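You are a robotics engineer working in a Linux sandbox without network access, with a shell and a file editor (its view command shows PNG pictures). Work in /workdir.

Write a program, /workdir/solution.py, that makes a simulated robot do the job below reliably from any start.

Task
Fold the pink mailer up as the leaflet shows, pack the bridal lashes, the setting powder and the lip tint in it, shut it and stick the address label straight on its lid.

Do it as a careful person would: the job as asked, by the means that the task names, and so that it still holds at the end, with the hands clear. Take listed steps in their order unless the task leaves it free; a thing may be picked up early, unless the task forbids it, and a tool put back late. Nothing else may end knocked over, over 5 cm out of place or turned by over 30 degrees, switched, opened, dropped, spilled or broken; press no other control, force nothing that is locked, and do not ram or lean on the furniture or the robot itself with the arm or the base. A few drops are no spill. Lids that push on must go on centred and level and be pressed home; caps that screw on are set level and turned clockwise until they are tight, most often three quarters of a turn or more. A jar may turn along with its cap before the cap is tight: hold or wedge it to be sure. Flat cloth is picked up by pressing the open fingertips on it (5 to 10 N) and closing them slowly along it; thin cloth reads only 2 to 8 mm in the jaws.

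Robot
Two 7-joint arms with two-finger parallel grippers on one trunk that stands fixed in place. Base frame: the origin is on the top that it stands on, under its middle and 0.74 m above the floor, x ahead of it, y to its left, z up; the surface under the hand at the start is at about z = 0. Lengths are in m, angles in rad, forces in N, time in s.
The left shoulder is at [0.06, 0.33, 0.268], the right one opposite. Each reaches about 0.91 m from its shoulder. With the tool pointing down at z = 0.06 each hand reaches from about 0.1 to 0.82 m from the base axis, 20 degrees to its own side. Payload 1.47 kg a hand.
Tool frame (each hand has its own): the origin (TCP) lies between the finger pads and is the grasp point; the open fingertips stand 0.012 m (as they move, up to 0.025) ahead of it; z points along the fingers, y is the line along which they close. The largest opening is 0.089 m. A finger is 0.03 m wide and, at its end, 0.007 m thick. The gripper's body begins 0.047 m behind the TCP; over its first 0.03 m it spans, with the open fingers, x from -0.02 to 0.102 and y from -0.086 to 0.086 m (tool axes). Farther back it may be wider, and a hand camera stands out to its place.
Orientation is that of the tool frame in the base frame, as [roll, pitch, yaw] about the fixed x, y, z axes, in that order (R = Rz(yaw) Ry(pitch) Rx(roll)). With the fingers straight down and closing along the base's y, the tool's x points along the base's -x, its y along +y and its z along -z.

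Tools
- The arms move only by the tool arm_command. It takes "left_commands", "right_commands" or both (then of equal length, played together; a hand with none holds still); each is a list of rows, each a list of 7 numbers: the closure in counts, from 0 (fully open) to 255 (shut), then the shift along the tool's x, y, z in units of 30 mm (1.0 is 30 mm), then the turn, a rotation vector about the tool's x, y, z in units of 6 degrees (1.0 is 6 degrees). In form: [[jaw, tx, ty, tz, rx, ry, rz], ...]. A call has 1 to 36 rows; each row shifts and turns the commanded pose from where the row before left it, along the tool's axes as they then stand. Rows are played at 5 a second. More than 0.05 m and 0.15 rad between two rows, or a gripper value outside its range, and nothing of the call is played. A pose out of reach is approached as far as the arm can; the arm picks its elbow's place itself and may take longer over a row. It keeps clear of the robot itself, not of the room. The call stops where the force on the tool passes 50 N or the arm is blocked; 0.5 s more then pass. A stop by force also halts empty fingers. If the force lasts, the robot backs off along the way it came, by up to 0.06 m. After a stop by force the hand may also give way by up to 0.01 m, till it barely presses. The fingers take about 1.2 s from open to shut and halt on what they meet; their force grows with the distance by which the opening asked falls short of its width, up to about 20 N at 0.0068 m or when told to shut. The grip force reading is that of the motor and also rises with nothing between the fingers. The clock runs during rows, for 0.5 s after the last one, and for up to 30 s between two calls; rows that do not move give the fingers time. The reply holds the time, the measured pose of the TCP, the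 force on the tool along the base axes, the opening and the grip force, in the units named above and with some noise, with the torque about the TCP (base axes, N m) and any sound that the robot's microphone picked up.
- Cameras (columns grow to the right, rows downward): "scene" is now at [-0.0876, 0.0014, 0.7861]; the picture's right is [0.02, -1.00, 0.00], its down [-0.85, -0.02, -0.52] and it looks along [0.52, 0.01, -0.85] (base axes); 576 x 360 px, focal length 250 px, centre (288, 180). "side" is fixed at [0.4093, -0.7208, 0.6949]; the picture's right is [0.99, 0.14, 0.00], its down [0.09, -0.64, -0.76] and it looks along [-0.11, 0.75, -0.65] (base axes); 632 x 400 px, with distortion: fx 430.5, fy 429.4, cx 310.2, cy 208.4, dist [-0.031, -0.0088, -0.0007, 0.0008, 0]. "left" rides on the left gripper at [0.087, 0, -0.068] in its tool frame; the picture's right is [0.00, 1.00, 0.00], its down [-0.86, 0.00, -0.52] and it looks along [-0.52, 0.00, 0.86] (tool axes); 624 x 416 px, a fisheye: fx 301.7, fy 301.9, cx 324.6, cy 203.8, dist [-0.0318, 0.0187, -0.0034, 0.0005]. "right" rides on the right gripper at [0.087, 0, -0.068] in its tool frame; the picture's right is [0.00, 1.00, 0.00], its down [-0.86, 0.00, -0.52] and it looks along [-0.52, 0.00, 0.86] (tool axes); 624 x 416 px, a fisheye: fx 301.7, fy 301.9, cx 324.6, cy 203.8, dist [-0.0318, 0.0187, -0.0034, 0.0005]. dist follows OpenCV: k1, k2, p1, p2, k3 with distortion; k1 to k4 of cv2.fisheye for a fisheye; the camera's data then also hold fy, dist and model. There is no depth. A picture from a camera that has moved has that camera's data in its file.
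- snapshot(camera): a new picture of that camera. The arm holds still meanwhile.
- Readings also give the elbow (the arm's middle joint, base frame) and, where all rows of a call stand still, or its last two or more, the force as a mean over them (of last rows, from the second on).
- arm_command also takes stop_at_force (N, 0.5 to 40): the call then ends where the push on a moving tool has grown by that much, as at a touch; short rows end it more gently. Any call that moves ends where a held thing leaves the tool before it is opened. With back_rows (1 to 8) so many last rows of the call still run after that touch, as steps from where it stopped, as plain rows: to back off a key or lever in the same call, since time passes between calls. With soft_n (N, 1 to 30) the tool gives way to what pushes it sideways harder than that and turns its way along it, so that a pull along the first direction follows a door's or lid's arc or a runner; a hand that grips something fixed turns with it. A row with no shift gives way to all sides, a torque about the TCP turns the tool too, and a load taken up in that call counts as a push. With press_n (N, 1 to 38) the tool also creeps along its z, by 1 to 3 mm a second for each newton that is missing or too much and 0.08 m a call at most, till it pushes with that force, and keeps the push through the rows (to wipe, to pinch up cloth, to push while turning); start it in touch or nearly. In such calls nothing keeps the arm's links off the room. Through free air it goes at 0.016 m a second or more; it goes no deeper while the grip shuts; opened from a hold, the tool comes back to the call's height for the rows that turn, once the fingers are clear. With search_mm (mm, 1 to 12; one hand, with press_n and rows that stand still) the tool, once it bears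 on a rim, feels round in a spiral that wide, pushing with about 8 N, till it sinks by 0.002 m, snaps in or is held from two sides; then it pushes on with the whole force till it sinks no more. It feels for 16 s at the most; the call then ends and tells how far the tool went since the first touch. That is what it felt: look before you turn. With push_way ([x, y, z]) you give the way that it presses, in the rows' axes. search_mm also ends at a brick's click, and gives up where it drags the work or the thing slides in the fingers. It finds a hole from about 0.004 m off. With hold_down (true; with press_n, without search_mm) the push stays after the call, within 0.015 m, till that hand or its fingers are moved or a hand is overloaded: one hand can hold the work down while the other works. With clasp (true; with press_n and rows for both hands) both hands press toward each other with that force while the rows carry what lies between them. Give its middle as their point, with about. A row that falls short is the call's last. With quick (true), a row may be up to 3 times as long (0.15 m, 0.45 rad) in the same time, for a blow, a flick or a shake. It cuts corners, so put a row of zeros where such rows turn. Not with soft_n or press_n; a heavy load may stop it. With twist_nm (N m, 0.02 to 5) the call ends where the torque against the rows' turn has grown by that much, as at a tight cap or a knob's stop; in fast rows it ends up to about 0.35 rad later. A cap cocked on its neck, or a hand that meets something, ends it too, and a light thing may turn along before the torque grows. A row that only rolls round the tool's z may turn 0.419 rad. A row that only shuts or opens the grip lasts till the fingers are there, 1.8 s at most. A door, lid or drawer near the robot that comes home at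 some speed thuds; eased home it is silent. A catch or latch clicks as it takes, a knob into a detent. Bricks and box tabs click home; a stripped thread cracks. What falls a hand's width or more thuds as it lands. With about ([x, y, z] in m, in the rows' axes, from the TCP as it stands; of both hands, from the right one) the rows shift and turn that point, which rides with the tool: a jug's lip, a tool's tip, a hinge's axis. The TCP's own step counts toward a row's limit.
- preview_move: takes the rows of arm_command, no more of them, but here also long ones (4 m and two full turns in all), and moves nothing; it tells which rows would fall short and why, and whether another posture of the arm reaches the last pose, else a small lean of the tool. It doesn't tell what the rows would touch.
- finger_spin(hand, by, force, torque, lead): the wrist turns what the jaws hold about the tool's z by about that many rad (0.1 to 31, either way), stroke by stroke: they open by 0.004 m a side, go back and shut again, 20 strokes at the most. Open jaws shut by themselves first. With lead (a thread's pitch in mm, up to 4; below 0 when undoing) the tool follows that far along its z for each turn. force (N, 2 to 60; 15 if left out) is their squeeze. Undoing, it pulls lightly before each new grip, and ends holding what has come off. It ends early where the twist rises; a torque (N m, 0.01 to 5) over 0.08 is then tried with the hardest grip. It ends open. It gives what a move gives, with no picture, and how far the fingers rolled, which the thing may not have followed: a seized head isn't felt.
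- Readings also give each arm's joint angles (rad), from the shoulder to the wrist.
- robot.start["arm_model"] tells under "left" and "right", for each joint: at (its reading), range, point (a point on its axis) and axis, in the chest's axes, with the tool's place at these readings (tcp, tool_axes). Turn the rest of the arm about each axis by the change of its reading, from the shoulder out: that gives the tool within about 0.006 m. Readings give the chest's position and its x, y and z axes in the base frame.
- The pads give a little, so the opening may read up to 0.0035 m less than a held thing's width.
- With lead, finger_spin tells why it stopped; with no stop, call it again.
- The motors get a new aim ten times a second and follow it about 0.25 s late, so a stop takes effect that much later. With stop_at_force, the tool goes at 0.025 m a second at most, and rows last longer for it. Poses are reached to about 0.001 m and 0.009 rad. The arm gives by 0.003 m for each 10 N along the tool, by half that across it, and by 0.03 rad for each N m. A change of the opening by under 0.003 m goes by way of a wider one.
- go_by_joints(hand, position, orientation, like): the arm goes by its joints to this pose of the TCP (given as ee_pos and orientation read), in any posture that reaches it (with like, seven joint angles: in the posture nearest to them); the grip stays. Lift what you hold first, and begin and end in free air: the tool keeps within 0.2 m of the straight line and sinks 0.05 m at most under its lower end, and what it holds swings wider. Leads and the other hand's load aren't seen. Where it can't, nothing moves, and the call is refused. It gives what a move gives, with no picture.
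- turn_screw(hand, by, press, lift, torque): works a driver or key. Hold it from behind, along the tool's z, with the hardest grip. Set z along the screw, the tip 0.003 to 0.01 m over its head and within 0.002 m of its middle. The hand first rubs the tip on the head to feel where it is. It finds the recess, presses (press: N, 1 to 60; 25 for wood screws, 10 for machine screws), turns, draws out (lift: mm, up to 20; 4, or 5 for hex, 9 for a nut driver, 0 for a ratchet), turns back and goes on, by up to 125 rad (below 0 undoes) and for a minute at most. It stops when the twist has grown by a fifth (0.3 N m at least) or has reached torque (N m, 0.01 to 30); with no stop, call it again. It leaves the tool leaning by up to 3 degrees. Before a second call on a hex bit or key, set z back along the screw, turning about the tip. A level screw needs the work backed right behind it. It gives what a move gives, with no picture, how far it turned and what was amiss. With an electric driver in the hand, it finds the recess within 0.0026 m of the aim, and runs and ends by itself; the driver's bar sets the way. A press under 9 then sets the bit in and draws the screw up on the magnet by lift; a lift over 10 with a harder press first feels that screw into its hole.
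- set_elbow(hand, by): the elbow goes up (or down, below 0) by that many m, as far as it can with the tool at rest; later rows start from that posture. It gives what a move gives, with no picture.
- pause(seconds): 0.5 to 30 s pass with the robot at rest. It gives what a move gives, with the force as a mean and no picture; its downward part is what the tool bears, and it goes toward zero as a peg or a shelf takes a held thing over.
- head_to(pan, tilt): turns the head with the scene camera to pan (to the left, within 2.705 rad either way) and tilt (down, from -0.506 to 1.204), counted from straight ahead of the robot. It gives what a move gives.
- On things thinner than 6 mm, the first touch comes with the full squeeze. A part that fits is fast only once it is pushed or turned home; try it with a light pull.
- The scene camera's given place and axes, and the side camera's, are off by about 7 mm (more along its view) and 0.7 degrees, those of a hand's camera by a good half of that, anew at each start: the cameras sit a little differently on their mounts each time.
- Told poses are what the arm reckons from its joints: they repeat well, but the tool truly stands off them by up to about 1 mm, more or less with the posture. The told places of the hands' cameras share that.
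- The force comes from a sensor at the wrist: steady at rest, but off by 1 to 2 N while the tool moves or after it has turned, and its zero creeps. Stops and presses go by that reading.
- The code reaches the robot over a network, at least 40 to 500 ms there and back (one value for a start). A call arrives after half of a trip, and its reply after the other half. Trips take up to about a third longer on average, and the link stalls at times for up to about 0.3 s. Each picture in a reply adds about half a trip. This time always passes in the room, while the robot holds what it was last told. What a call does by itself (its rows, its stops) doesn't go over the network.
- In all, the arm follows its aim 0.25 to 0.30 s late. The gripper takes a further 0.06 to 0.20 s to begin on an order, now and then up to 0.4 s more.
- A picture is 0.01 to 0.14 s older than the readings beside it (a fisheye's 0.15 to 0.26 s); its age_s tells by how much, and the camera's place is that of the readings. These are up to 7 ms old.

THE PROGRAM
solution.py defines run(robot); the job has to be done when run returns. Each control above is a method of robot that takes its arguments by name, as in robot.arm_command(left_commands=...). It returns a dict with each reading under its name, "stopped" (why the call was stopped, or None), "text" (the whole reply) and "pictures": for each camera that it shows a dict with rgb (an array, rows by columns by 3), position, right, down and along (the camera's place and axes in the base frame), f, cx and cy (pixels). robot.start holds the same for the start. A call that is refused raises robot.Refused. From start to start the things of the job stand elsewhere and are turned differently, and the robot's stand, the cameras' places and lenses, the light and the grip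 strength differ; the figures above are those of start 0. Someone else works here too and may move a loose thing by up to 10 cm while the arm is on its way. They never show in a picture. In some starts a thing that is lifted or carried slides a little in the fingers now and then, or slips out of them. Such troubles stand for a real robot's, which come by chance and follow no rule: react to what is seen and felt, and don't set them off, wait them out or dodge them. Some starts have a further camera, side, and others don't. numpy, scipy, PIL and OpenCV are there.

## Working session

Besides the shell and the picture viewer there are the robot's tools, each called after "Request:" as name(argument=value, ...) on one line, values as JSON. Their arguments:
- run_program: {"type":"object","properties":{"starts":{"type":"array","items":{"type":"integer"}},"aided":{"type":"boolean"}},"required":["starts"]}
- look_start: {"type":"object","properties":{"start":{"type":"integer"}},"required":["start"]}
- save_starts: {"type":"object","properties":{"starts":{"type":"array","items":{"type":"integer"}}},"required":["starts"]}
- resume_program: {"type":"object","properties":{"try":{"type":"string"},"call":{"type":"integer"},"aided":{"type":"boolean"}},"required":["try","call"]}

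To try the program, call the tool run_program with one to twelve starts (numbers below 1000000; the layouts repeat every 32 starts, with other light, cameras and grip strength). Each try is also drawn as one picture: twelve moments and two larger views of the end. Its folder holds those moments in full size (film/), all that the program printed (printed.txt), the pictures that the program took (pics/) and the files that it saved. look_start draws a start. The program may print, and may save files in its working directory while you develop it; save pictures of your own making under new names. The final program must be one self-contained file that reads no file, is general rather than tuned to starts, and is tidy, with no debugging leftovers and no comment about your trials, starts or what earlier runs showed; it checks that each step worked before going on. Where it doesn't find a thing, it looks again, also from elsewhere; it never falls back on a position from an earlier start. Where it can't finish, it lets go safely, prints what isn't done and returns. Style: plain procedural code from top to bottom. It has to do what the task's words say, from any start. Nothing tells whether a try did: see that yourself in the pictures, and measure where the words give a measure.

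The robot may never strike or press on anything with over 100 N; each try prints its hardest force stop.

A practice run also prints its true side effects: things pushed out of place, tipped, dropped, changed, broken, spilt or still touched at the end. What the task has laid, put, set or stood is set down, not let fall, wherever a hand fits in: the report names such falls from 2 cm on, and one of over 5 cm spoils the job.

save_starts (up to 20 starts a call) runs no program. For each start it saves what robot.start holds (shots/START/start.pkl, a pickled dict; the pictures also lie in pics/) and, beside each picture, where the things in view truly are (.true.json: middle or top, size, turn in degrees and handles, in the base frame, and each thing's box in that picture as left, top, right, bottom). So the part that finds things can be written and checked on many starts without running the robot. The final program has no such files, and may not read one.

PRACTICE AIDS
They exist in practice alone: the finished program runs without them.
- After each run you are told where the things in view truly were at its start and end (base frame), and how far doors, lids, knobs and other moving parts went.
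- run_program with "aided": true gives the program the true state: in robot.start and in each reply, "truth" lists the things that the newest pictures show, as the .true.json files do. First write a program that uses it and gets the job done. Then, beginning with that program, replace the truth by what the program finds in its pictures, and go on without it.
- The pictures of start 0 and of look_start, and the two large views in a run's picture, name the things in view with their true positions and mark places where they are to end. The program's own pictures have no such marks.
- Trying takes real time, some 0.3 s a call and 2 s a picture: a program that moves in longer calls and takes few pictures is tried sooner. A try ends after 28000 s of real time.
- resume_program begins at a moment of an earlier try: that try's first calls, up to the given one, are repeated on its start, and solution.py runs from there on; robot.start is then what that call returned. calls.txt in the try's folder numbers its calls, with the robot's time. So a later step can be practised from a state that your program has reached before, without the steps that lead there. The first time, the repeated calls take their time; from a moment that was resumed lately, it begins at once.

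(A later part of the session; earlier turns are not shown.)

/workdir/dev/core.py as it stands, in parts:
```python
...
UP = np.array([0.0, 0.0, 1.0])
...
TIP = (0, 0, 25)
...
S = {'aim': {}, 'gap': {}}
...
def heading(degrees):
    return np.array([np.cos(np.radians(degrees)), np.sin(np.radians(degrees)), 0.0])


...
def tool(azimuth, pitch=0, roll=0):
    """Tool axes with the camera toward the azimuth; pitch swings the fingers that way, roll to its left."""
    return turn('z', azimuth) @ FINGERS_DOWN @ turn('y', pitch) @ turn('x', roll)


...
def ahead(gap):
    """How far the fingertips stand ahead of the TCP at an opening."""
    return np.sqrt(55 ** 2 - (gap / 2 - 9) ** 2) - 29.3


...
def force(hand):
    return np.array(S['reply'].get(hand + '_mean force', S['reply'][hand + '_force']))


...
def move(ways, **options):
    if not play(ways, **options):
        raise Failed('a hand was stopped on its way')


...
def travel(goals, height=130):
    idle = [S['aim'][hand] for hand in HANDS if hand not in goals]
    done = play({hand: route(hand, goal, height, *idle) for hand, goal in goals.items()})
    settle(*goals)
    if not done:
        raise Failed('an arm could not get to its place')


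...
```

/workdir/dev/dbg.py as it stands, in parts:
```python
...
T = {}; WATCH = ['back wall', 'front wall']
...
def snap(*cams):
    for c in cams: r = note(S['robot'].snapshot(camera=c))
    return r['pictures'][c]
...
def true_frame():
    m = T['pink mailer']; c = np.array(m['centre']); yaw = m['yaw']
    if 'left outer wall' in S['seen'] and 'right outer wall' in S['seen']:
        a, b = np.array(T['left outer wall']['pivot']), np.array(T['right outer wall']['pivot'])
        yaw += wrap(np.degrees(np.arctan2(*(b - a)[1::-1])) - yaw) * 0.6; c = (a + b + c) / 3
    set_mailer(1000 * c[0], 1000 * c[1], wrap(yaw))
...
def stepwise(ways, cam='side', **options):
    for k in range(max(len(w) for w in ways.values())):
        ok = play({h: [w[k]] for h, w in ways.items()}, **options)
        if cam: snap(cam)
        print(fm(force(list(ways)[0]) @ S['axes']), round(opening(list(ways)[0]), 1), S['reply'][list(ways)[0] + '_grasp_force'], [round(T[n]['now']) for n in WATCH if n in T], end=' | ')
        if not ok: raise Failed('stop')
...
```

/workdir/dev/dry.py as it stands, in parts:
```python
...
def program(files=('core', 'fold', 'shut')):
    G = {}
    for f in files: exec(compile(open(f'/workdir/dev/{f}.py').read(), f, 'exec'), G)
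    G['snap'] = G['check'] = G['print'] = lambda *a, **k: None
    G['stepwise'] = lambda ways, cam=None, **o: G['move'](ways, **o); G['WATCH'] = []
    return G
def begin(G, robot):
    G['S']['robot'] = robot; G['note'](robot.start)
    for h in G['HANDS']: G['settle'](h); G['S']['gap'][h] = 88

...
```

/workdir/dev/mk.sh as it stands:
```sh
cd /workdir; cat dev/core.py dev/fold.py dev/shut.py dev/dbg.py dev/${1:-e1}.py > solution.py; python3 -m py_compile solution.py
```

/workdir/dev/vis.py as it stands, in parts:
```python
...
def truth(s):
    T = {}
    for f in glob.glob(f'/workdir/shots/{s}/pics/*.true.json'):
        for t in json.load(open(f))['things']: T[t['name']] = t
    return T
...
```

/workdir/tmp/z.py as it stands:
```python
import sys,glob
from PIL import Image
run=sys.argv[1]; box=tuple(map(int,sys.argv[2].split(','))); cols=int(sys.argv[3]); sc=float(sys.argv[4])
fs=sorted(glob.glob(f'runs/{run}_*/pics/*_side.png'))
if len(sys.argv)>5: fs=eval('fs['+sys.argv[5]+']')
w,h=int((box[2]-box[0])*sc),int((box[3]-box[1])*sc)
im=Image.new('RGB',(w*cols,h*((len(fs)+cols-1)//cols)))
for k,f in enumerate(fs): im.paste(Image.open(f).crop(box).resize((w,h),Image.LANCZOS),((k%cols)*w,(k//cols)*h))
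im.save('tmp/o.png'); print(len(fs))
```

View /workdir/tmp/o.png

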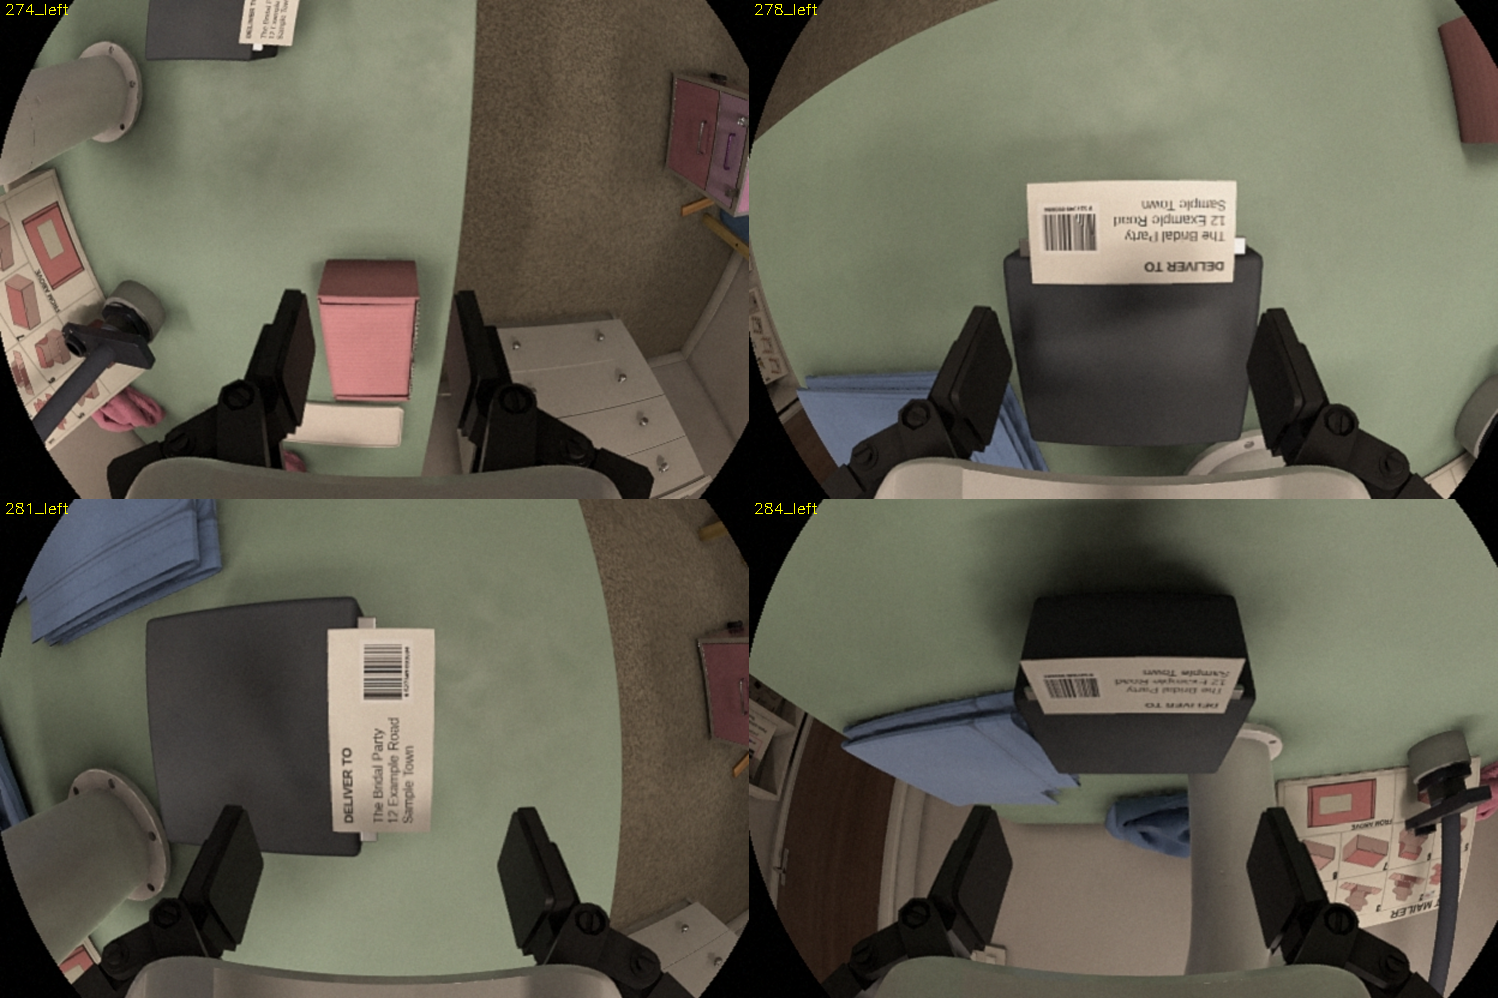

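```bash
cd /workdir && cat dev/arm.py dev/dry.py; sed -n 1,200p dev/vis.py; python3 - <<'E'
import sys; sys.path.insert(0,'dev')
from vis import *
for s in range(32):
    t=truth(s)
    l=t.get('address label'); f=t.get('label feeder'); m=t.get('pink mailer')
    print(s, 'M',m and (np.round(np.array(m['centre'][:2])*1000),m['yaw']), 'L', l and (np.round(np.array(l['centre'][:2])*1000),l['yaw']), 'F', f and np.round(np.array(f['centre'][:2])*1000))
E
```

```text
import pickle, numpy as np
from scipy.spatial.transform import Rotation as Rot
M = pickle.load(open('/workdir/shots/0/start.pkl', 'rb'))['arm_model']
def rot(a, t):
    K = np.array([[0, -a[2], a[1]], [a[2], 0, -a[0]], [-a[1], a[0], 0]]); return np.eye(3) + np.sin(t) * K + (1 - np.cos(t)) * K @ K
def fk(hand, q):
    m = M[hand]; R = np.eye(3); t = np.array([0, 0, 268.]); pts = []; axs = []
    for k in range(7):
        a = np.array(m['axis'][k]); a /= np.linalg.norm(a); p = 1000 * np.array(m['point'][k])
        pts.append(R @ p + t); axs.append(R @ a)
        r = rot(a, q[k] - m['at'][k]); t = t + R @ (p - r @ p); R = R @ r
    return R @ (1000 * np.array(m['tcp'])) + t, R @ np.array(m['tool_axes']).T, np.array(pts), np.array(axs)
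def jac(hand, q):
    p, R, pts, axs = fk(hand, q)
    return p, R, np.vstack([np.cross(axs, p - pts).T / 1000, axs.T])
def follow(hand, q, path, sub=6):
    q = np.array(q, float); out = []
    for a, b in zip(path, path[1:]):
        w = Rot.from_matrix(b[1] @ a[1].T).as_rotvec()
        for k in range(1, sub + 1):
            gp, gR = a[0] + (b[0] - a[0]) * k / sub, Rot.from_rotvec(w * k / sub).as_matrix() @ a[1]
            p, R, J = jac(hand, q)
            e = np.r_[(gp - p) / 1000, Rot.from_matrix(gR @ R.T).as_rotvec()]
            q = q + J.T @ np.linalg.solve(J @ J.T + 1e-5 * np.eye(6), e)
        out.append(q)
    return out
import sys, numpy as np
sys.path.insert(0, '/workdir/dev')
from arm import *
BOXES = [((-16, -13, -18), (16, 13, 25)), ((-16, -49, -47), (16, 49, -30)), ((-32, -50, -100), (32, 50, -47)), ((-56, -22, -118), (0, 22, -80)),
         ((70, -20, -96), (108, 20, -64)), ((-38, -38, -285), (38, 38, -100))]
PTS = np.vstack([np.stack(np.meshgrid(*[np.linspace(a, b, max(2, int((b - a) / 25) + 1)) for a, b in zip(*bx)]), -1).reshape(-1, 3) for bx in BOXES])
def gap(pose, P):
    L = (P - pose[0]) @ pose[1]
    return min(np.linalg.norm(np.maximum(np.maximum(np.array(a) - L, L - np.array(b)), 0), axis=1).min() for a, b in BOXES)
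POST = np.array([(75, y, z) for y in (-25, 0, 25) for z in (100, 122)] + [(52 * np.cos(a), 52 * np.sin(a), z) for a in np.linspace(-2, 2, 9) for z in (20, 60)]
                + [(45 - 0.15 * (z - 120), y, z) for y in (-18, 18) for z in range(120, 700, 30)])
def ik(hand, pose):
    p, R = pose; w = p - 247 * R[:, 2] - fk(hand, np.zeros(7))[2][1]
    q = np.array([np.arctan2(w[1], w[0]), 0, 0, 2.3, 0, 0.85, 0]); start = fk(hand, q)[:2]
    ax = np.cross(start[1][:, 2], R[:, 2]); ang = np.arctan2(np.linalg.norm(ax), start[1][:, 2] @ R[:, 2])
    R1 = Rot.from_rotvec(ax / (np.linalg.norm(ax) + 1e-9) * ang).as_matrix() @ start[1]
    for a, b in ((start, (p, R1)), ((p, R1), pose), (pose, pose)):
        v = Rot.from_matrix(b[1] @ a[1].T).as_rotvec()
        for k in np.linspace(0, 1, 13)[1:]:
            pp, RR, J = jac(hand, q); J[:, 2] = 0
            e = np.r_[(a[0] + (b[0] - a[0]) * k - pp) / 1000, Rot.from_matrix(Rot.from_rotvec(v * k).as_matrix() @ a[1] @ RR.T).as_rotvec()]
            q = q + J.T @ np.linalg.solve(J @ J.T + 1e-5 * np.eye(6), e)
    q[6] = (q[6] + np.pi) % (2 * np.pi) - np.pi
    return q
class Fake:
    class Refused(Exception): pass
    def __init__(s, start=0, verbose=False, obstacles=None):
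        d = pickle.load(open(f'/workdir/shots/{start}/start.pkl', 'rb'))
        s.q = {h: np.array(d[h + '_joint angles']) for h in ('left', 'right')}
        s.aim = {h: fk(h, s.q[h])[:2] for h in s.q}; s.aim = {h: (p, Rot.from_matrix(R).as_matrix()) for h, (p, R) in s.aim.items()}
        s.jaw = {h: 0 for h in s.q}; s.t = 0; s.bad = []; s.verbose = verbose; s.obstacles = obstacles or {}
        s.start = dict(d, **s.reply())
    def reply(s, stopped=None):
        r = dict(time_s=s.t, stopped=stopped, text='click')
        for h, (p, R) in s.aim.items():
            r.update({h + '_ee_pos': p / 1000, h + '_orientation': Rot.from_matrix(R).as_euler('xyz'), h + '_force': np.zeros(3), h + '_joint angles': s.q[h],
                      h + '_opening': max(0.003, 0.0888 * (1 - s.jaw[h] / 255)), h + '_grasp_force': 0})
        return r
    def pause(s, seconds): s.t += seconds; return s.reply()
    def head_to(s, **k): return s.reply()
    def snapshot(s, camera): return dict(pictures={camera: None})
    def set_elbow(s, hand, by): s.q[hand] = ik(hand, s.aim[hand]); return s.reply()
    def go_by_joints(s, hand, position, orientation, like=None):
        s.aim[hand] = (1000 * np.array(position), Rot.from_euler('xyz', orientation).as_matrix()); return s.set_elbow(hand, 0)
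    def arm_command(s, left_commands=None, right_commands=None, stop_at_force=None, **o):
        cmd = {h: c for h, c in (('left', left_commands), ('right', right_commands)) if c}; Q = {h: [] for h in cmd}; stopped = None; near = {}
        for k in range(len(list(cmd.values())[0])):
            s.t += 0.2
            for h, c in cmd.items():
                p, R = s.aim[h]; r = np.array(c[k]); s.jaw[h] = r[0]
                new = (p + R @ r[1:4] * 30, R @ Rot.from_rotvec(np.radians(6 * r[4:])).as_matrix())
                s.q[h] = follow(h, s.q[h], [s.aim[h], new], 3)[-1]; s.aim[h] = new; Q[h].append(s.q[h])
                if stop_at_force and (new[0] + new[1][:, 2] * 24)[2] < 0: stopped = 'force'
                other = s.aim['left' if h == 'right' else 'right']
                for n, P in dict(hand=PTS @ other[1].T + other[0], post=POST, **s.obstacles).items(): near[n] = min(near.get(n, 999), gap(new, P))
            if stopped: break
        s.t += 0.7
        f = sys._getframe(1)
        while f.f_code.co_name in ('play', 'move', 'travel', 'nudge', 'hold', 'let_up'): f = f.f_back
        for h in cmd:
            q = np.degrees(Q[h]); w = []
            for n, v, bad in (('j3', abs(q[:, 2]).max(), 150), ('j4', q[:, 3].max(), 174), ('j5', abs(q[:, 4]).max(), 150), ('j7', abs(q[:, 6]).max(), 170),
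                              ('jump', abs(np.diff(q, axis=0)).max() if len(q) > 1 else 0, 35)):
                if v > bad: w.append(f'{n}={v:.0f}')
            w += [f'{n}:{v:.0f}' for n, v in near.items() if v < 20]
            if s.verbose is None: s.bad += [f'{h[0]}.{f.f_code.co_name[:6]}{f.f_lineno}:' + ','.join(w)] * bool(w)
            elif w or s.verbose: print(h[0], f'{f.f_code.co_name}:{f.f_lineno}', q[-1].round().astype(int), *w)
        return s.reply(stopped)
def program(files=('core', 'fold', 'shut')):
    G = {}
    for f in files: exec(compile(open(f'/workdir/dev/{f}.py').read(), f, 'exec'), G)
    G['snap'] = G['check'] = G['print'] = lambda *a, **k: None
    G['stepwise'] = lambda ways, cam=None, **o: G['move'](ways, **o); G['WATCH'] = []
    return G
def begin(G, robot):
    G['S']['robot'] = robot; G['note'](robot.start)
    for h in G['HANDS']: G['settle'](h); G['S']['gap'][h] = 88

def scan(stage, poses, files=('core', 'fold', 'shut'), **kw):
    G = program(files); travel = G['travel']
    def fresh(goals, *a, **k):
        robot = G['S']['robot']
        for h, g in goals.items(): robot.aim[h] = g[:2]; G['note'](robot.set_elbow(h, 0)); G['settle'](h)
    G['travel'] = fresh
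    for p in poses:
        robot = Fake(0, None, **kw); begin(G, robot); G['set_mailer'](*p)
        fresh({'left': (np.array([350, 400, 300.]), G['tool'](0)), 'right': (np.array([350, -400, 300.]), G['tool'](0))})
        exec(stage, G); print(p, *robot.bad)
import numpy as np, cv2, json, glob, pickle
def project(cam, P):
    d = np.asarray(P, float) - cam['position']
    x, y, z = d @ np.array(cam['right']), d @ np.array(cam['down']), d @ np.array(cam['along'])
    if cam.get('model') == 'fisheye':
        r = np.hypot(x, y) + 1e-12
        t = np.arctan2(r, z); k = cam['dist']
        s = t * (1 + k[0]*t**2 + k[1]*t**4 + k[2]*t**6 + k[3]*t**8) / r
        u, v = x*s, y*s
    else:
        z = np.maximum(z, 1e-3); u, v = x/z, y/z
        if 'dist' in cam:
            k1,k2,p1,p2,k3 = cam['dist']; r2 = np.minimum(u*u+v*v, 2); g = 1+k1*r2+k2*r2**2+k3*r2**3
            u, v = u*g+2*p1*u*v+p2*(r2+2*u*u), v*g+p1*(r2+2*v*v)+2*p2*u*v
    return np.stack([cam['f']*u+cam['cx'], cam.get('fy', cam['f'])*v+cam['cy']], -1)
def load(path):
    cam = json.load(open(path.replace('.png', '.json'))); cam['rgb'] = cv2.imread(path)[..., ::-1].copy(); return cam
def truth(s):
    T = {}
    for f in glob.glob(f'/workdir/shots/{s}/pics/*.true.json'):
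        for t in json.load(open(f))['things']: T[t['name']] = t
    return T
def rect(cam, c, yaw, xr, yr, z, px):
    a = np.radians(yaw)
    X, Y = np.meshgrid(np.arange(xr[0], xr[1], 1/px), np.arange(yr[1], yr[0], -1/px))
    P = np.stack([c[0]+(X*np.cos(a)-Y*np.sin(a))/1000, c[1]+(X*np.sin(a)+Y*np.cos(a))/1000, X*0+z/1000], -1)
    uv = project(cam, P).astype(np.float32)
    return cv2.remap(cam['rgb'], uv[..., 0], uv[..., 1], cv2.INTER_CUBIC)
from scipy.ndimage import map_coordinates, gaussian_filter1d
from scipy.optimize import least_squares
from scipy.spatial.transform import Rotation as Rot
def moved(cam, x):
    c = dict(cam); A = np.array([cam['right'], cam['down'], cam['along']]).T
    c['position'] = np.array(cam['position']) + A @ x[:3] / 1000
    c['right'], c['down'], c['along'] = (A @ Rot.from_rotvec(np.radians(x[3:])).as_matrix()).T
    return c
def edges(cam, P, N, reach):
    im = cam['rgb'].astype(np.float32); g = im[..., 0] - im[..., 1]
    t = np.linspace(-reach, reach, 41)
    uv = project(cam, P[:, None] + N[:, None] * t[:, None] / 1000)
    v = map_coordinates(g, [uv[..., 1], uv[..., 0]], order=1, mode='nearest')
    hi, lo = np.median(v[:, :8], 1), np.median(v[:, -8:], 1)
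    u = np.clip((v - lo[:, None]) / np.maximum(hi - lo, 1)[:, None], 0, 1)
    pos = -reach + (np.clip((u - 0.3) / 0.55, 0, 1).sum(1) - 0.5) * (t[1] - t[0])
    ok = (hi > 25) & (lo < 0)
    return pos, ok
0 M (array([304.,  50.]), 94.0) L (array([313., 386.]), 79.0) F None
1 M (array([281., -53.]), 103.0) L (array([398., 292.]), 61.0) F None
2 M (array([220., -11.]), 83.0) L (array([285., 375.]), 126.0) F None
3 M (array([274.,  45.]), 69.0) L (array([303., 414.]), 90.0) F None
4 M (array([241., -79.]), 63.0) L (array([331., 326.]), 70.0) F None
5 M (array([275., -71.]), 62.0) L (array([407., 290.]), 94.0) F None
6 M (array([113., 135.]), -86.0) L (array([  73., -189.]), -85.0) F None
7 M (array([ 85., 156.]), -98.0) L (array([  95., -164.]), -63.0) F None
8 M (array([119., 165.]), -79.0) L (array([  13., -161.]), -91.0) F None
9 M (array([ 108., -166.]), -79.0) L (array([  22., -465.]), -110.0) F None
10 M (array([292.,  70.]), 112.0) L (array([337., 412.]), 104.0) F None
11 M (array([  76., -174.]), -89.0) L (array([  -3., -468.]), -106.0) F [  56. -485.]
12 M (array([299.,  85.]), 110.0) L (array([405., 376.]), 87.0) F None
13 M (array([260.,  21.]), 75.0) L (array([276., 324.]), 107.0) F None
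14 M (array([222., -29.]), 116.0) L (array([288., 357.]), 108.0) F None
15 M (array([312.,  64.]), 109.0) L (array([390., 410.]), 114.0) F None
16 M (array([130., 165.]), -60.0) L (array([  91., -215.]), -69.0) F None
17 M (array([313.,  13.]), 119.0) L (array([305., 325.]), 54.0) F None
18 M (array([ 69., 164.]), -88.0) L (array([ 101., -183.]), -67.0) F [ 157. -159.]
19 M (array([111., 164.]), -65.0) L (array([  39., -121.]), -87.0) F None
20 M (array([208.,  62.]), 97.0) L (array([288., 421.]), 93.0) F None
21 M (array([295.,  -8.]), 117.0) L (array([398., 320.]), 116.0) F None
22 M (array([315.,  -2.]), 60.0) L (array([382., 285.]), 94.0) F [321. 281.]
23 M (array([ 122., -159.]), -108.0) L (array([  57., -494.]), -82.0) F [ 117. -486.]
24 M (array([185.,  27.]), 93.0) L (array([288., 402.]), 83.0) F None
25 M (array([261., -16.]), 96.0) L (array([305., 328.]), 83.0) F None
26 M (array([313.,  26.]), 116.0) L (array([344., 365.]), 78.0) F None
27 M (array([237., -61.]), 73.0) L (array([283., 340.]), 102.0) F None
28 M (array([280.,  45.]), 84.0) L (array([313., 369.]), 97.0) F None
29 M (array([ 127., -141.]), -107.0) L (array([  24., -496.]), -73.0) F None
30 M (array([289., -54.]), 88.0) L (array([342., 297.]), 117.0) F None
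31 M (array([329.,  65.]), 126.0) L (array([361., 364.]), 86.0) F None
```

```bash
cd /workdir && cat >> dev/shut.py <<'E'


# ---------------------------------------------------------------- labelling

def take_label(hand, centre, yaw, slope=25, lap=10):
    flip = 1 if hand == 'left' else -1
    axes, out = tool(yaw + 90 - 90 * flip, 0, flip * (90 - slope)), heading(yaw - 90)

    def lower_tip(reach, rise, gap):
        return centre + reach * out + rise * UP - axes @ (0, flip * gap / 2, ahead(gap)), axes, gap

    travel({hand: lower_tip(45, -10, 24)}, 200)
    free = 44 - lap
    stepwise({hand: [lower_tip(21 - lap, -10, 24)] + [lower_tip(free * np.cos(np.radians(a)) - 22, free * np.sin(np.radians(a)), gap)
                                                     for a, gap in ((0, 24), (slope / 2, 24), (slope, 20), (slope, 0))]
              + [lower_tip(12, 30, 0), lower_tip(20, 60, 0)]}, 'right')
E
cat > dev/e2.py <<'E'

def trial(robot):
    begin(robot); snap('left', 'scene'); true_frame(); WATCH[:] = []
    t = T['address label']
    c = 1000 * np.array(t['centre'])
    travel({'right': (c + (-15, -85, 0), tool(-101, -40), 88)}, 250)
    take_label('left', c, t['yaw']); print(T['address label'], S['reply']['left_joint angles'])
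E
sh dev/mk.sh e2; python3 - <<'E'
import sys; sys.path.insert(0,'/workdir/dev')
from dry import *
G=program(); R=G['tool'](79,0,65); print(R.round(2))
E
```

```text
[[ 0.19  0.41 -0.89]
 [ 0.98 -0.08  0.17]
 [ 0.   -0.91 -0.42]]
```

Request:
resume_program(try="069_start0", call=224, aided=true)

```text
start 0: the program ran to its end; ended at 481 s after 18 calls; force stops 0; side effects: gift label is still touched; picture: runs/071_start0/film.png
truly, at the start (base frame, m): pink mailer middle [0.304, 0.05, 0.002], turned 94.0 degrees; bridal lashes middle [0.377, -0.289, 0.013], turned 89.0 degrees; pink mailer inside top [0.3, 0.05, 0.003], turned 94.0 degrees; setting powder middle [0.221, -0.285, 0.013], turned 89.0 degrees; lip tint middle [0.299, -0.287, 0.014], turned 89.0 degrees; address label middle [0.313, 0.386, 0.076], turned 79.0 degrees; pink mailer right front ear middle [0.381, 0.168, 0.002], turned to -0.0 degrees (shut 90.0, open 0.0); pink mailer front wall middle [0.39, 0.056, 0.002], turned to 0.0 degrees (shut 90.0, open 0.0); pink mailer right outer wall middle [0.296, 0.178, 0.002], turned to -0.0 degrees (shut 90.0, open 0.0); order tray middle [0.297, -0.287, 0.006], turned 89.0 degrees; pink mailer right wall top middle [0.294, 0.215, 0.002], turned to -0.0 degrees (shut 90.0, open 0.0); pink mailer left inner wall middle [0.317, -0.152, 0.002], turned to -0.0 degrees (shut 90.0, open 0.0); pink mailer right inner wall middle [0.291, 0.252, 0.002], turned to -0.0 degrees (shut 90.0, open 0.0); pink mailer left front ear middle [0.396, -0.057, 0.002], turned to -0.0 degrees (shut 90.0, open 0.0); pink mailer left wall top middle [0.315, -0.116, 0.002], turned to -0.0 degrees (shut 90.0, open 0.0); pink mailer right back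 ear middle [0.213, 0.157, 0.002], turned to 0.0 degrees (shut 90.0, open 0.0)
truly, at the end (base frame, m): address label middle [0.316, 0.385, 0.125], turned 79.0 degrees; label feeder middle [0.282, 0.391, 0.062], turned 79.0 degrees; pink mailer right outer wall middle [0.38, 0.093, 0.036], turned to 89.6 degrees (shut 90.0, open 0.0); pink mailer right wall top middle [0.38, 0.09, 0.071], turned to 88.9 degrees (shut 90.0, open 0.0); pink mailer right inner wall middle [0.38, 0.086, 0.037], turned to 90.5 degrees (shut 90.0, open 0.0); pink mailer right lid wing middle [0.377, 0.076, 0.044], turned to 102.5 degrees (shut 90.0, open 0.0); pink mailer back wall middle [0.328, 0.0, 0.036], turned to 89.8 degrees (shut 90.0, open 0.0); pink mailer lid middle [0.378, 0.0, 0.069], turned to 92.0 degrees (shut 90.0, open 0.0); pink mailer front wall middle [0.431, -0.001, 0.036], turned to 89.1 degrees (shut 90.0, open 0.0); pink mailer left inner wall middle [0.378, -0.087, 0.037], turned to 91.0 degrees (shut 90.0, open 0.0); pink mailer left wall top middle [0.378, -0.09, 0.071], turned to 88.4 degrees (shut 90.0, open 0.0); pink mailer left outer wall middle [0.378, -0.094, 0.036], turned to 89.6 degrees (shut 90.0, open 0.0); folded shorts middle [0.06, 0.655, 0.008], turned -180.0 degrees; folded shorts middle [0.06, 0.648, 0.024], turned 180.0 degrees
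truly, parts that move: pink mailer right front ear turns from 90 (shut) to 0 (open) degrees: -0 at the start, -0 to -0 on the way, -0 at the end; pink mailer front wall turns from 90 (shut) to 0 (open) degrees: 0 at the start, 0 to 89.1 on the way, 89.1 at the end; pink mailer right outer wall turns from 90 (shut) to 0 (open) degrees: -0 at the start, -0 to 89.6 on the way, 89.6 at the end; pink mailer right wall top turns from 90 (shut) to 0 (open) degrees: -0 at the start, -0 to 88.9 on the way, 88.9 at the end; pink mailer left inner wall turns from 90 (shut) to 0 (open) degrees: -0 at the start, -0 to 91 on the way, 91 at the end; pink mailer right inner wall turns from 90 (shut) to 0 (open) degrees: -0 at the start, -0 to 90.5 on the way, 90.5 at the end; pink mailer left front ear turns from 90 (shut) to 0 (open) degrees: -0 at the start, -0 to 89.4 on the way, 89.4 at the end; pink mailer left wall top turns from 90 (shut) to 0 (open) degrees: -0 at the start, -0 to 88.4 on the way, 88.4 at the end
1.4,0.5,-0.1 23.8 0.1 [] | 1.5,3.1,-10.5 25.7 3.4 [] | 1.5,4.2,-10.8 25.7 3.7 [] | 1.7,2.3,-9.8 21.5 4.0 [] | 1.9,-0.7,-1.7 1.3 15.5 [] | 1.4,3.9,-11.1 0.7 16.1 [] | 2.3,2.5,-10.8 0.3 15.8 [] | {'name': 'address label', 'centre': [0.316, 0.385, 0.125], 'size': [0.089, 0.044, 0.0], 'yaw': 79.0, 'tilt': 30, 'foot_top_z': [0.114, 0.136]} [0.126, 0.48, -0.141, 1.878, -0.155, 1.899, 1.377]
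```

```bash
cd /workdir && sed -i "s/fs=sorted(glob.glob(f'runs\/{run}_\*\/pics\/\*_side.png'))/run,_,cam=run.partition(':'); fs=sorted(glob.glob(f'runs\/{run}_*\/pics\/*_{cam or \"side\"}.png'))/" tmp/z.py && python3 tmp/z.py 071:right 160,40,480,300 4 1.15
```

```text
7
```

View /workdir/tmp/o.png

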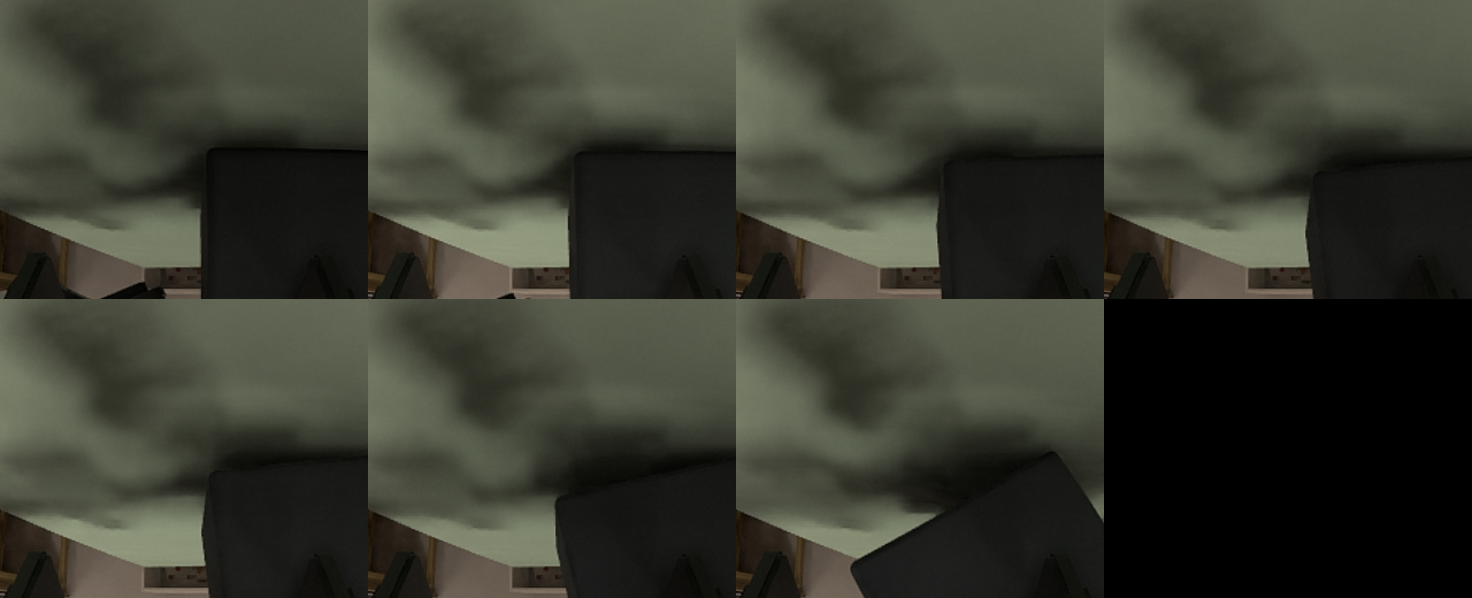

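```bash
cd /workdir && python3 tmp/z.py 071:right 130,230,530,416 3 1.25
```

```text
7
```

View /workdir/tmp/o.png

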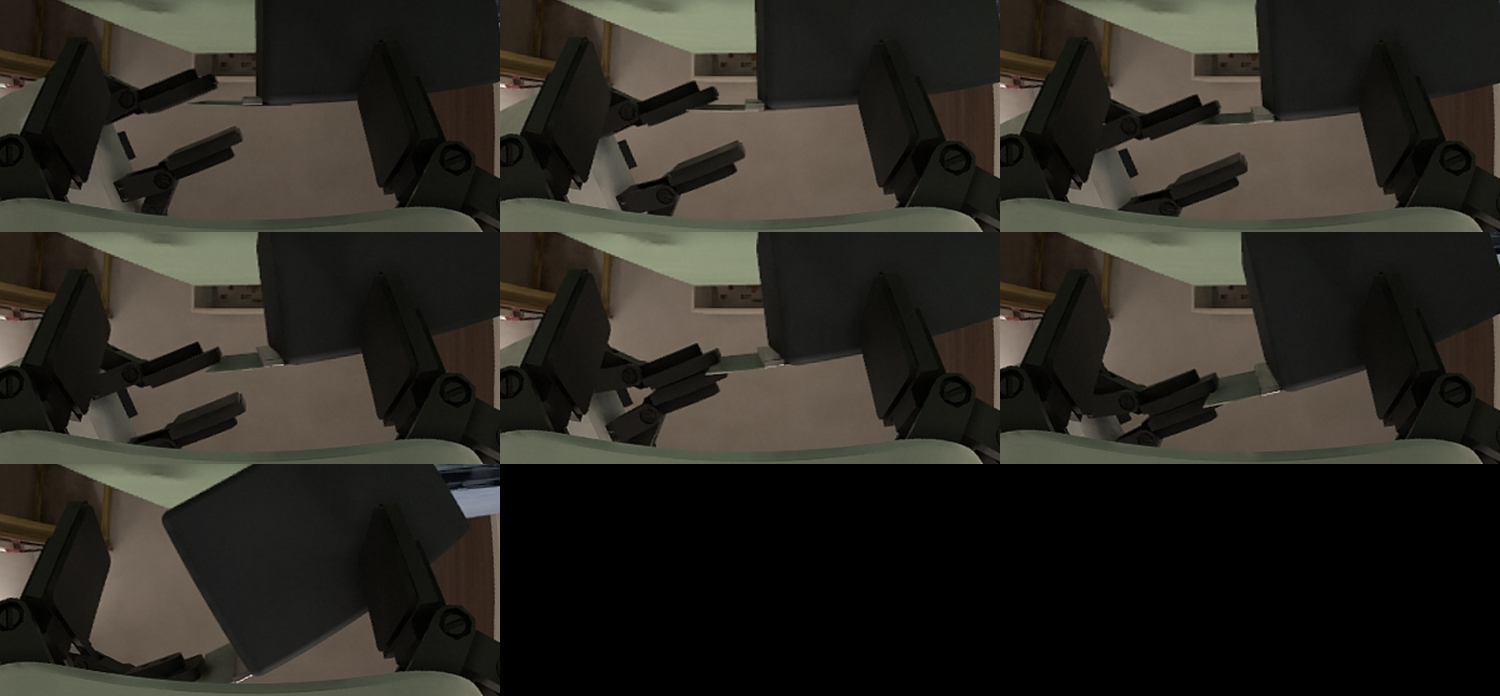

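```bash
cd /workdir && python3 - <<'E'
s=open('dev/shut.py').read()
a=s.index("def take_label")
s=s[:a]+'''def take_label(hand, centre, yaw, slope=0, lap=12):
    flip = 1 if hand == 'left' else -1
    axes, out = tool(yaw + 90 - 90 * flip, 0, flip * (90 - slope)), heading(yaw - 90)

    def tips(reach, rise, gap):
        return centre + (22 - lap + reach) * out + rise * UP - axes @ TIP, axes, gap

    travel({hand: tips(35, 0, 20)}, 200)
    stepwise({hand: [tips(0, 0, 20), tips(0, 0, 0), tips(2, 0, 0), tips(4, 0, 0), tips(8, 0, 0), tips(14, 0, 0), tips(25, 0, 0), tips(25, 5, 0), tips(25, 15, 0)]}, 'right')
'''
open('dev/shut.py','w').write(s)
E
sed -i 's/c + (-15, -85, 0), tool(-101, -40)/c + (-5, -95, 45), tool(-101, -40)/' dev/e2.py; sh dev/mk.sh e2
```

```text
(no output)
```

Request:
resume_program(try="069_start0", call=224, aided=true)

```text
start 0: the program ran to its end; ended at 467 s after 4 calls; force stops 1, the hardest at 50 N; side effects: none; picture: runs/072_start0/film.png
truly, at the start (base frame, m): pink mailer middle [0.304, 0.05, 0.002], turned 94.0 degrees; bridal lashes middle [0.377, -0.289, 0.013], turned 89.0 degrees; pink mailer inside top [0.3, 0.05, 0.003], turned 94.0 degrees; setting powder middle [0.221, -0.285, 0.013], turned 89.0 degrees; lip tint middle [0.299, -0.287, 0.014], turned 89.0 degrees; address label middle [0.313, 0.386, 0.076], turned 79.0 degrees; pink mailer right front ear middle [0.381, 0.168, 0.002], turned to -0.0 degrees (shut 90.0, open 0.0); pink mailer front wall middle [0.39, 0.056, 0.002], turned to 0.0 degrees (shut 90.0, open 0.0); pink mailer right outer wall middle [0.296, 0.178, 0.002], turned to -0.0 degrees (shut 90.0, open 0.0); order tray middle [0.297, -0.287, 0.006], turned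 89.0 degrees; pink mailer right wall top middle [0.294, 0.215, 0.002], turned to -0.0 degrees (shut 90.0, open 0.0); pink mailer left inner wall middle [0.317, -0.152, 0.002], turned to -0.0 degrees (shut 90.0, open 0.0); pink mailer right inner wall middle [0.291, 0.252, 0.002], turned to -0.0 degrees (shut 90.0, open 0.0); pink mailer left front ear middle [0.396, -0.057, 0.002], turned to -0.0 degrees (shut 90.0, open 0.0); pink mailer left wall top middle [0.315, -0.116, 0.002], turned to -0.0 degrees (shut 90.0, open 0.0); pink mailer right back ear middle [0.213, 0.157, 0.002], turned to 0.0 degrees (shut 90.0, open 0.0)
truly, at the end (base frame, m): address label middle [0.313, 0.386, 0.076], turned 79.0 degrees; label feeder middle [0.253, 0.397, 0.038], turned 79.0 degrees; pink mailer right wall top middle [0.38, 0.09, 0.071], turned to 88.9 degrees (shut 90.0, open 0.0); pink mailer right outer wall middle [0.38, 0.093, 0.036], turned to 89.6 degrees (shut 90.0, open 0.0); pink mailer right inner wall middle [0.38, 0.086, 0.037], turned to 90.5 degrees (shut 90.0, open 0.0); pink mailer right lid wing middle [0.377, 0.076, 0.044], turned to 102.5 degrees (shut 90.0, open 0.0); pink mailer lid middle [0.378, 0.0, 0.069], turned to 92.0 degrees (shut 90.0, open 0.0); pink mailer back wall middle [0.328, 0.0, 0.036], turned to 89.8 degrees (shut 90.0, open 0.0); pink mailer front wall middle [0.431, -0.001, 0.036], turned to 89.1 degrees (shut 90.0, open 0.0); pink mailer left wall top middle [0.378, -0.09, 0.071], turned to 88.4 degrees (shut 90.0, open 0.0); pink mailer left inner wall middle [0.378, -0.087, 0.037], turned to 91.0 degrees (shut 90.0, open 0.0); pink mailer left outer wall middle [0.378, -0.094, 0.036], turned to 89.6 degrees (shut 90.0, open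 0.0)
truly, parts that move: pink mailer right front ear turns from 90 (shut) to 0 (open) degrees: -0 at the start, -0 to -0 on the way, -0 at the end; pink mailer front wall turns from 90 (shut) to 0 (open) degrees: 0 at the start, 0 to 89.1 on the way, 89.1 at the end; pink mailer right outer wall turns from 90 (shut) to 0 (open) degrees: -0 at the start, -0 to 89.6 on the way, 89.6 at the end; pink mailer right wall top turns from 90 (shut) to 0 (open) degrees: -0 at the start, -0 to 88.9 on the way, 88.9 at the end; pink mailer left inner wall turns from 90 (shut) to 0 (open) degrees: -0 at the start, -0 to 91 on the way, 91 at the end; pink mailer right inner wall turns from 90 (shut) to 0 (open) degrees: -0 at the start, -0 to 90.5 on the way, 90.5 at the end; pink mailer left front ear turns from 90 (shut) to 0 (open) degrees: -0 at the start, -0 to 89.4 on the way, 89.4 at the end; pink mailer left wall top turns from 90 (shut) to 0 (open) degrees: -0 at the start, -0 to 88.4 on the way, 88.4 at the end
   ! stopped in row 17 (right hand): the force on the tool passed its limit at 50 N (the readings are from after the stop); the commanded pose is now the measured one
FAILED an arm could not get to its place ['trial:639', 'travel:199']
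at fail t467 L(255,-19,254)F(2.3,-0.1,-2.1) R(302,72,207)F(-0.2,3.3,0.7) llw=103 lwt=88 l=92 rlw=102 tf=88 d=0,0,-0.2
```

```bash
cd /workdir && python3 tmp/z.py 072:right 130,150,530,380 3 1.25
```

```text
Traceback (most recent call last):
AttributeError: '_idat' object has no attribute 'fileno'

During handling of the above exception, another exception occurred:

Traceback (most recent call last):
  File "/workdir/tmp/z.py", line 9, in <module>
    im.save('tmp/o.png'); print(len(fs))
    ~~~~~~~^^^^^^^^^^^^^
ValueError: cannot write empty image
```

View /workdir/tmp/o.png

```bash
cd /workdir && sed -i "s/    travel({'right': (c + /    travel({'left': (c + (150, 0, 120), tool(79), 88)}); travel({'right': (c + /" dev/e2.py; sh dev/mk.sh e2
```

```text
(no output)
```

Request:
resume_program(try="069_start0", call=224, aided=true)

```text
start 0: the program ran to its end; ended at 485 s after 23 calls; force stops 0; side effects: gift label is still touched; picture: runs/073_start0/film.png
truly, at the start (base frame, m): pink mailer middle [0.304, 0.05, 0.002], turned 94.0 degrees; bridal lashes middle [0.377, -0.289, 0.013], turned 89.0 degrees; pink mailer inside top [0.3, 0.05, 0.003], turned 94.0 degrees; setting powder middle [0.221, -0.285, 0.013], turned 89.0 degrees; lip tint middle [0.299, -0.287, 0.014], turned 89.0 degrees; address label middle [0.313, 0.386, 0.076], turned 79.0 degrees; pink mailer right front ear middle [0.381, 0.168, 0.002], turned to -0.0 degrees (shut 90.0, open 0.0); pink mailer front wall middle [0.39, 0.056, 0.002], turned to 0.0 degrees (shut 90.0, open 0.0); pink mailer right outer wall middle [0.296, 0.178, 0.002], turned to -0.0 degrees (shut 90.0, open 0.0); order tray middle [0.297, -0.287, 0.006], turned 89.0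 degrees; pink mailer right wall top middle [0.294, 0.215, 0.002], turned to -0.0 degrees (shut 90.0, open 0.0); pink mailer left inner wall middle [0.317, -0.152, 0.002], turned to -0.0 degrees (shut 90.0, open 0.0); pink mailer right inner wall middle [0.291, 0.252, 0.002], turned to -0.0 degrees (shut 90.0, open 0.0); pink mailer left front ear middle [0.396, -0.057, 0.002], turned to -0.0 degrees (shut 90.0, open 0.0); pink mailer left wall top middle [0.315, -0.116, 0.002], turned to -0.0 degrees (shut 90.0, open 0.0); pink mailer right back ear middle [0.213, 0.157, 0.002], turned to 0.0 degrees (shut 90.0, open 0.0)
truly, at the end (base frame, m): address label middle [0.334, 0.381, 0.086], turned 79.0 degrees; label feeder middle [0.278, 0.392, 0.043], turned 79.0 degrees; pink mailer right wall top middle [0.38, 0.09, 0.071], turned to 88.9 degrees (shut 90.0, open 0.0); pink mailer right outer wall middle [0.38, 0.093, 0.036], turned to 89.6 degrees (shut 90.0, open 0.0); pink mailer right inner wall middle [0.38, 0.086, 0.037], turned to 90.5 degrees (shut 90.0, open 0.0); pink mailer right lid wing middle [0.377, 0.076, 0.044], turned to 102.5 degrees (shut 90.0, open 0.0); pink mailer back wall middle [0.328, 0.0, 0.036], turned to 89.8 degrees (shut 90.0, open 0.0); pink mailer lid middle [0.378, 0.0, 0.069], turned to 92.0 degrees (shut 90.0, open 0.0); pink mailer front wall middle [0.431, -0.001, 0.036], turned to 89.1 degrees (shut 90.0, open 0.0); pink mailer left wall top middle [0.378, -0.09, 0.071], turned to 88.4 degrees (shut 90.0, open 0.0); pink mailer left inner wall middle [0.378, -0.087, 0.037], turned to 91.0 degrees (shut 90.0, open 0.0); pink mailer left outer wall middle [0.378, -0.094, 0.036], turned to 89.6 degrees (shut 90.0, open 0.0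); folded shorts middle [0.06, 0.655, 0.008], turned -180.0 degrees; folded shorts middle [0.06, 0.648, 0.024], turned 180.0 degrees
truly, parts that move: pink mailer right front ear turns from 90 (shut) to 0 (open) degrees: -0 at the start, -0 to -0 on the way, -0 at the end; pink mailer front wall turns from 90 (shut) to 0 (open) degrees: 0 at the start, 0 to 89.1 on the way, 89.1 at the end; pink mailer right outer wall turns from 90 (shut) to 0 (open) degrees: -0 at the start, -0 to 89.6 on the way, 89.6 at the end; pink mailer right wall top turns from 90 (shut) to 0 (open) degrees: -0 at the start, -0 to 88.9 on the way, 88.9 at the end; pink mailer left inner wall turns from 90 (shut) to 0 (open) degrees: -0 at the start, -0 to 91 on the way, 91 at the end; pink mailer right inner wall turns from 90 (shut) to 0 (open) degrees: -0 at the start, -0 to 90.5 on the way, 90.5 at the end; pink mailer left front ear turns from 90 (shut) to 0 (open) degrees: -0 at the start, -0 to 89.4 on the way, 89.4 at the end; pink mailer left wall top turns from 90 (shut) to 0 (open) degrees: -0 at the start, -0 to 88.4 on the way, 88.4 at the end
0.9,-0.1,0.8 19.5 0.0 [] | 1,0.1,0.6 0.3 15.5 [] | 0.5,4.8,0.7 0.3 15.8 [] | 2.2,9,0.7 0.3 15.5 [] | 3.4,12.2,0.7 0.3 15.8 [] | 3.1,7.7,0.6 0.3 15.6 [] | 2.1,8.7,0.9 0.3 16.0 [] | 1.8,5.2,-11.4 0.3 15.9 [] | 1.1,4.3,-11.3 1.3 15.7 [] | {'name': 'address label', 'centre': [0.334, 0.381, 0.086], 'size': [0.089, 0.044, 0.0], 'yaw': 79.0, 'tilt': 5, 'foot_top_z': [0.084, 0.088]} [0.201, 1.012, -0.229, 1.473, -0.138, 2.203, 1.288]
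```

```bash
cd /workdir && python3 tmp/z.py 073:right 130,150,530,380 3 1.25
```

```text
9
```

View /workdir/tmp/o.png

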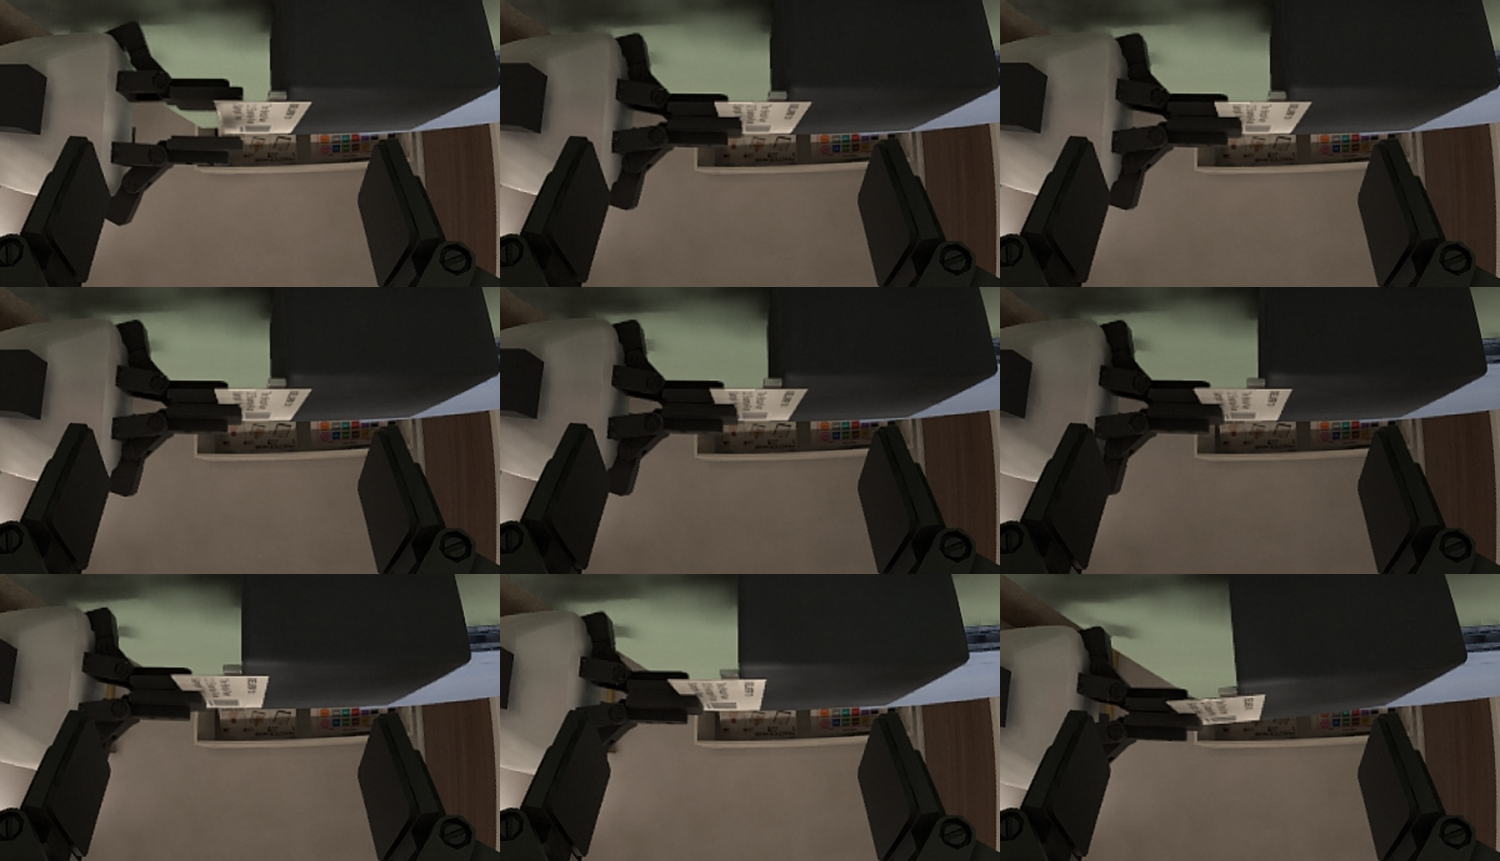

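```bash
cd /workdir && python3 - <<'E'
s=open('dev/shut.py').read()
a=s.index("def take_label")
s=s[:a]+'''def take_label(hand, centre, yaw, slope=0, lap=21):
    flip = 1 if hand == 'left' else -1
    axes, out = tool(yaw + 90 - 90 * flip, 0, flip * (90 - slope)), heading(yaw - 90)

    def tips(reach, rise, gap):
        return centre + along * heading(yaw) + (22 - lap + reach) * out + rise * UP - axes @ TIP, axes, gap

    along = 0
    travel({hand: tips(35, 0, 20)}, 200)
    stepwise({hand: [tips(0, 0, 20), tips(0, 0, 0), tips(3, 0, 0), tips(0, 0, 0), tips(0, 3, 0)]}, 'right')
    if force(hand)[2] < -3:
        print()
        move({hand: [tips(0, 0, 0), tips(0, 0, 20)]})
        along = -45
        stepwise({hand: [tips(0, 0, 20), tips(0, 0, 0), tips(0, 2, 0), tips(0, 5, 0), tips(0, 10, 0)]}, 'right')
    stepwise({hand: [tips(0, 15, 0), tips(10, 25, 0)]}, 'right')
'''
open('dev/shut.py','w').write(s)
E
sh dev/mk.sh e2
```

```text
(no output)
```

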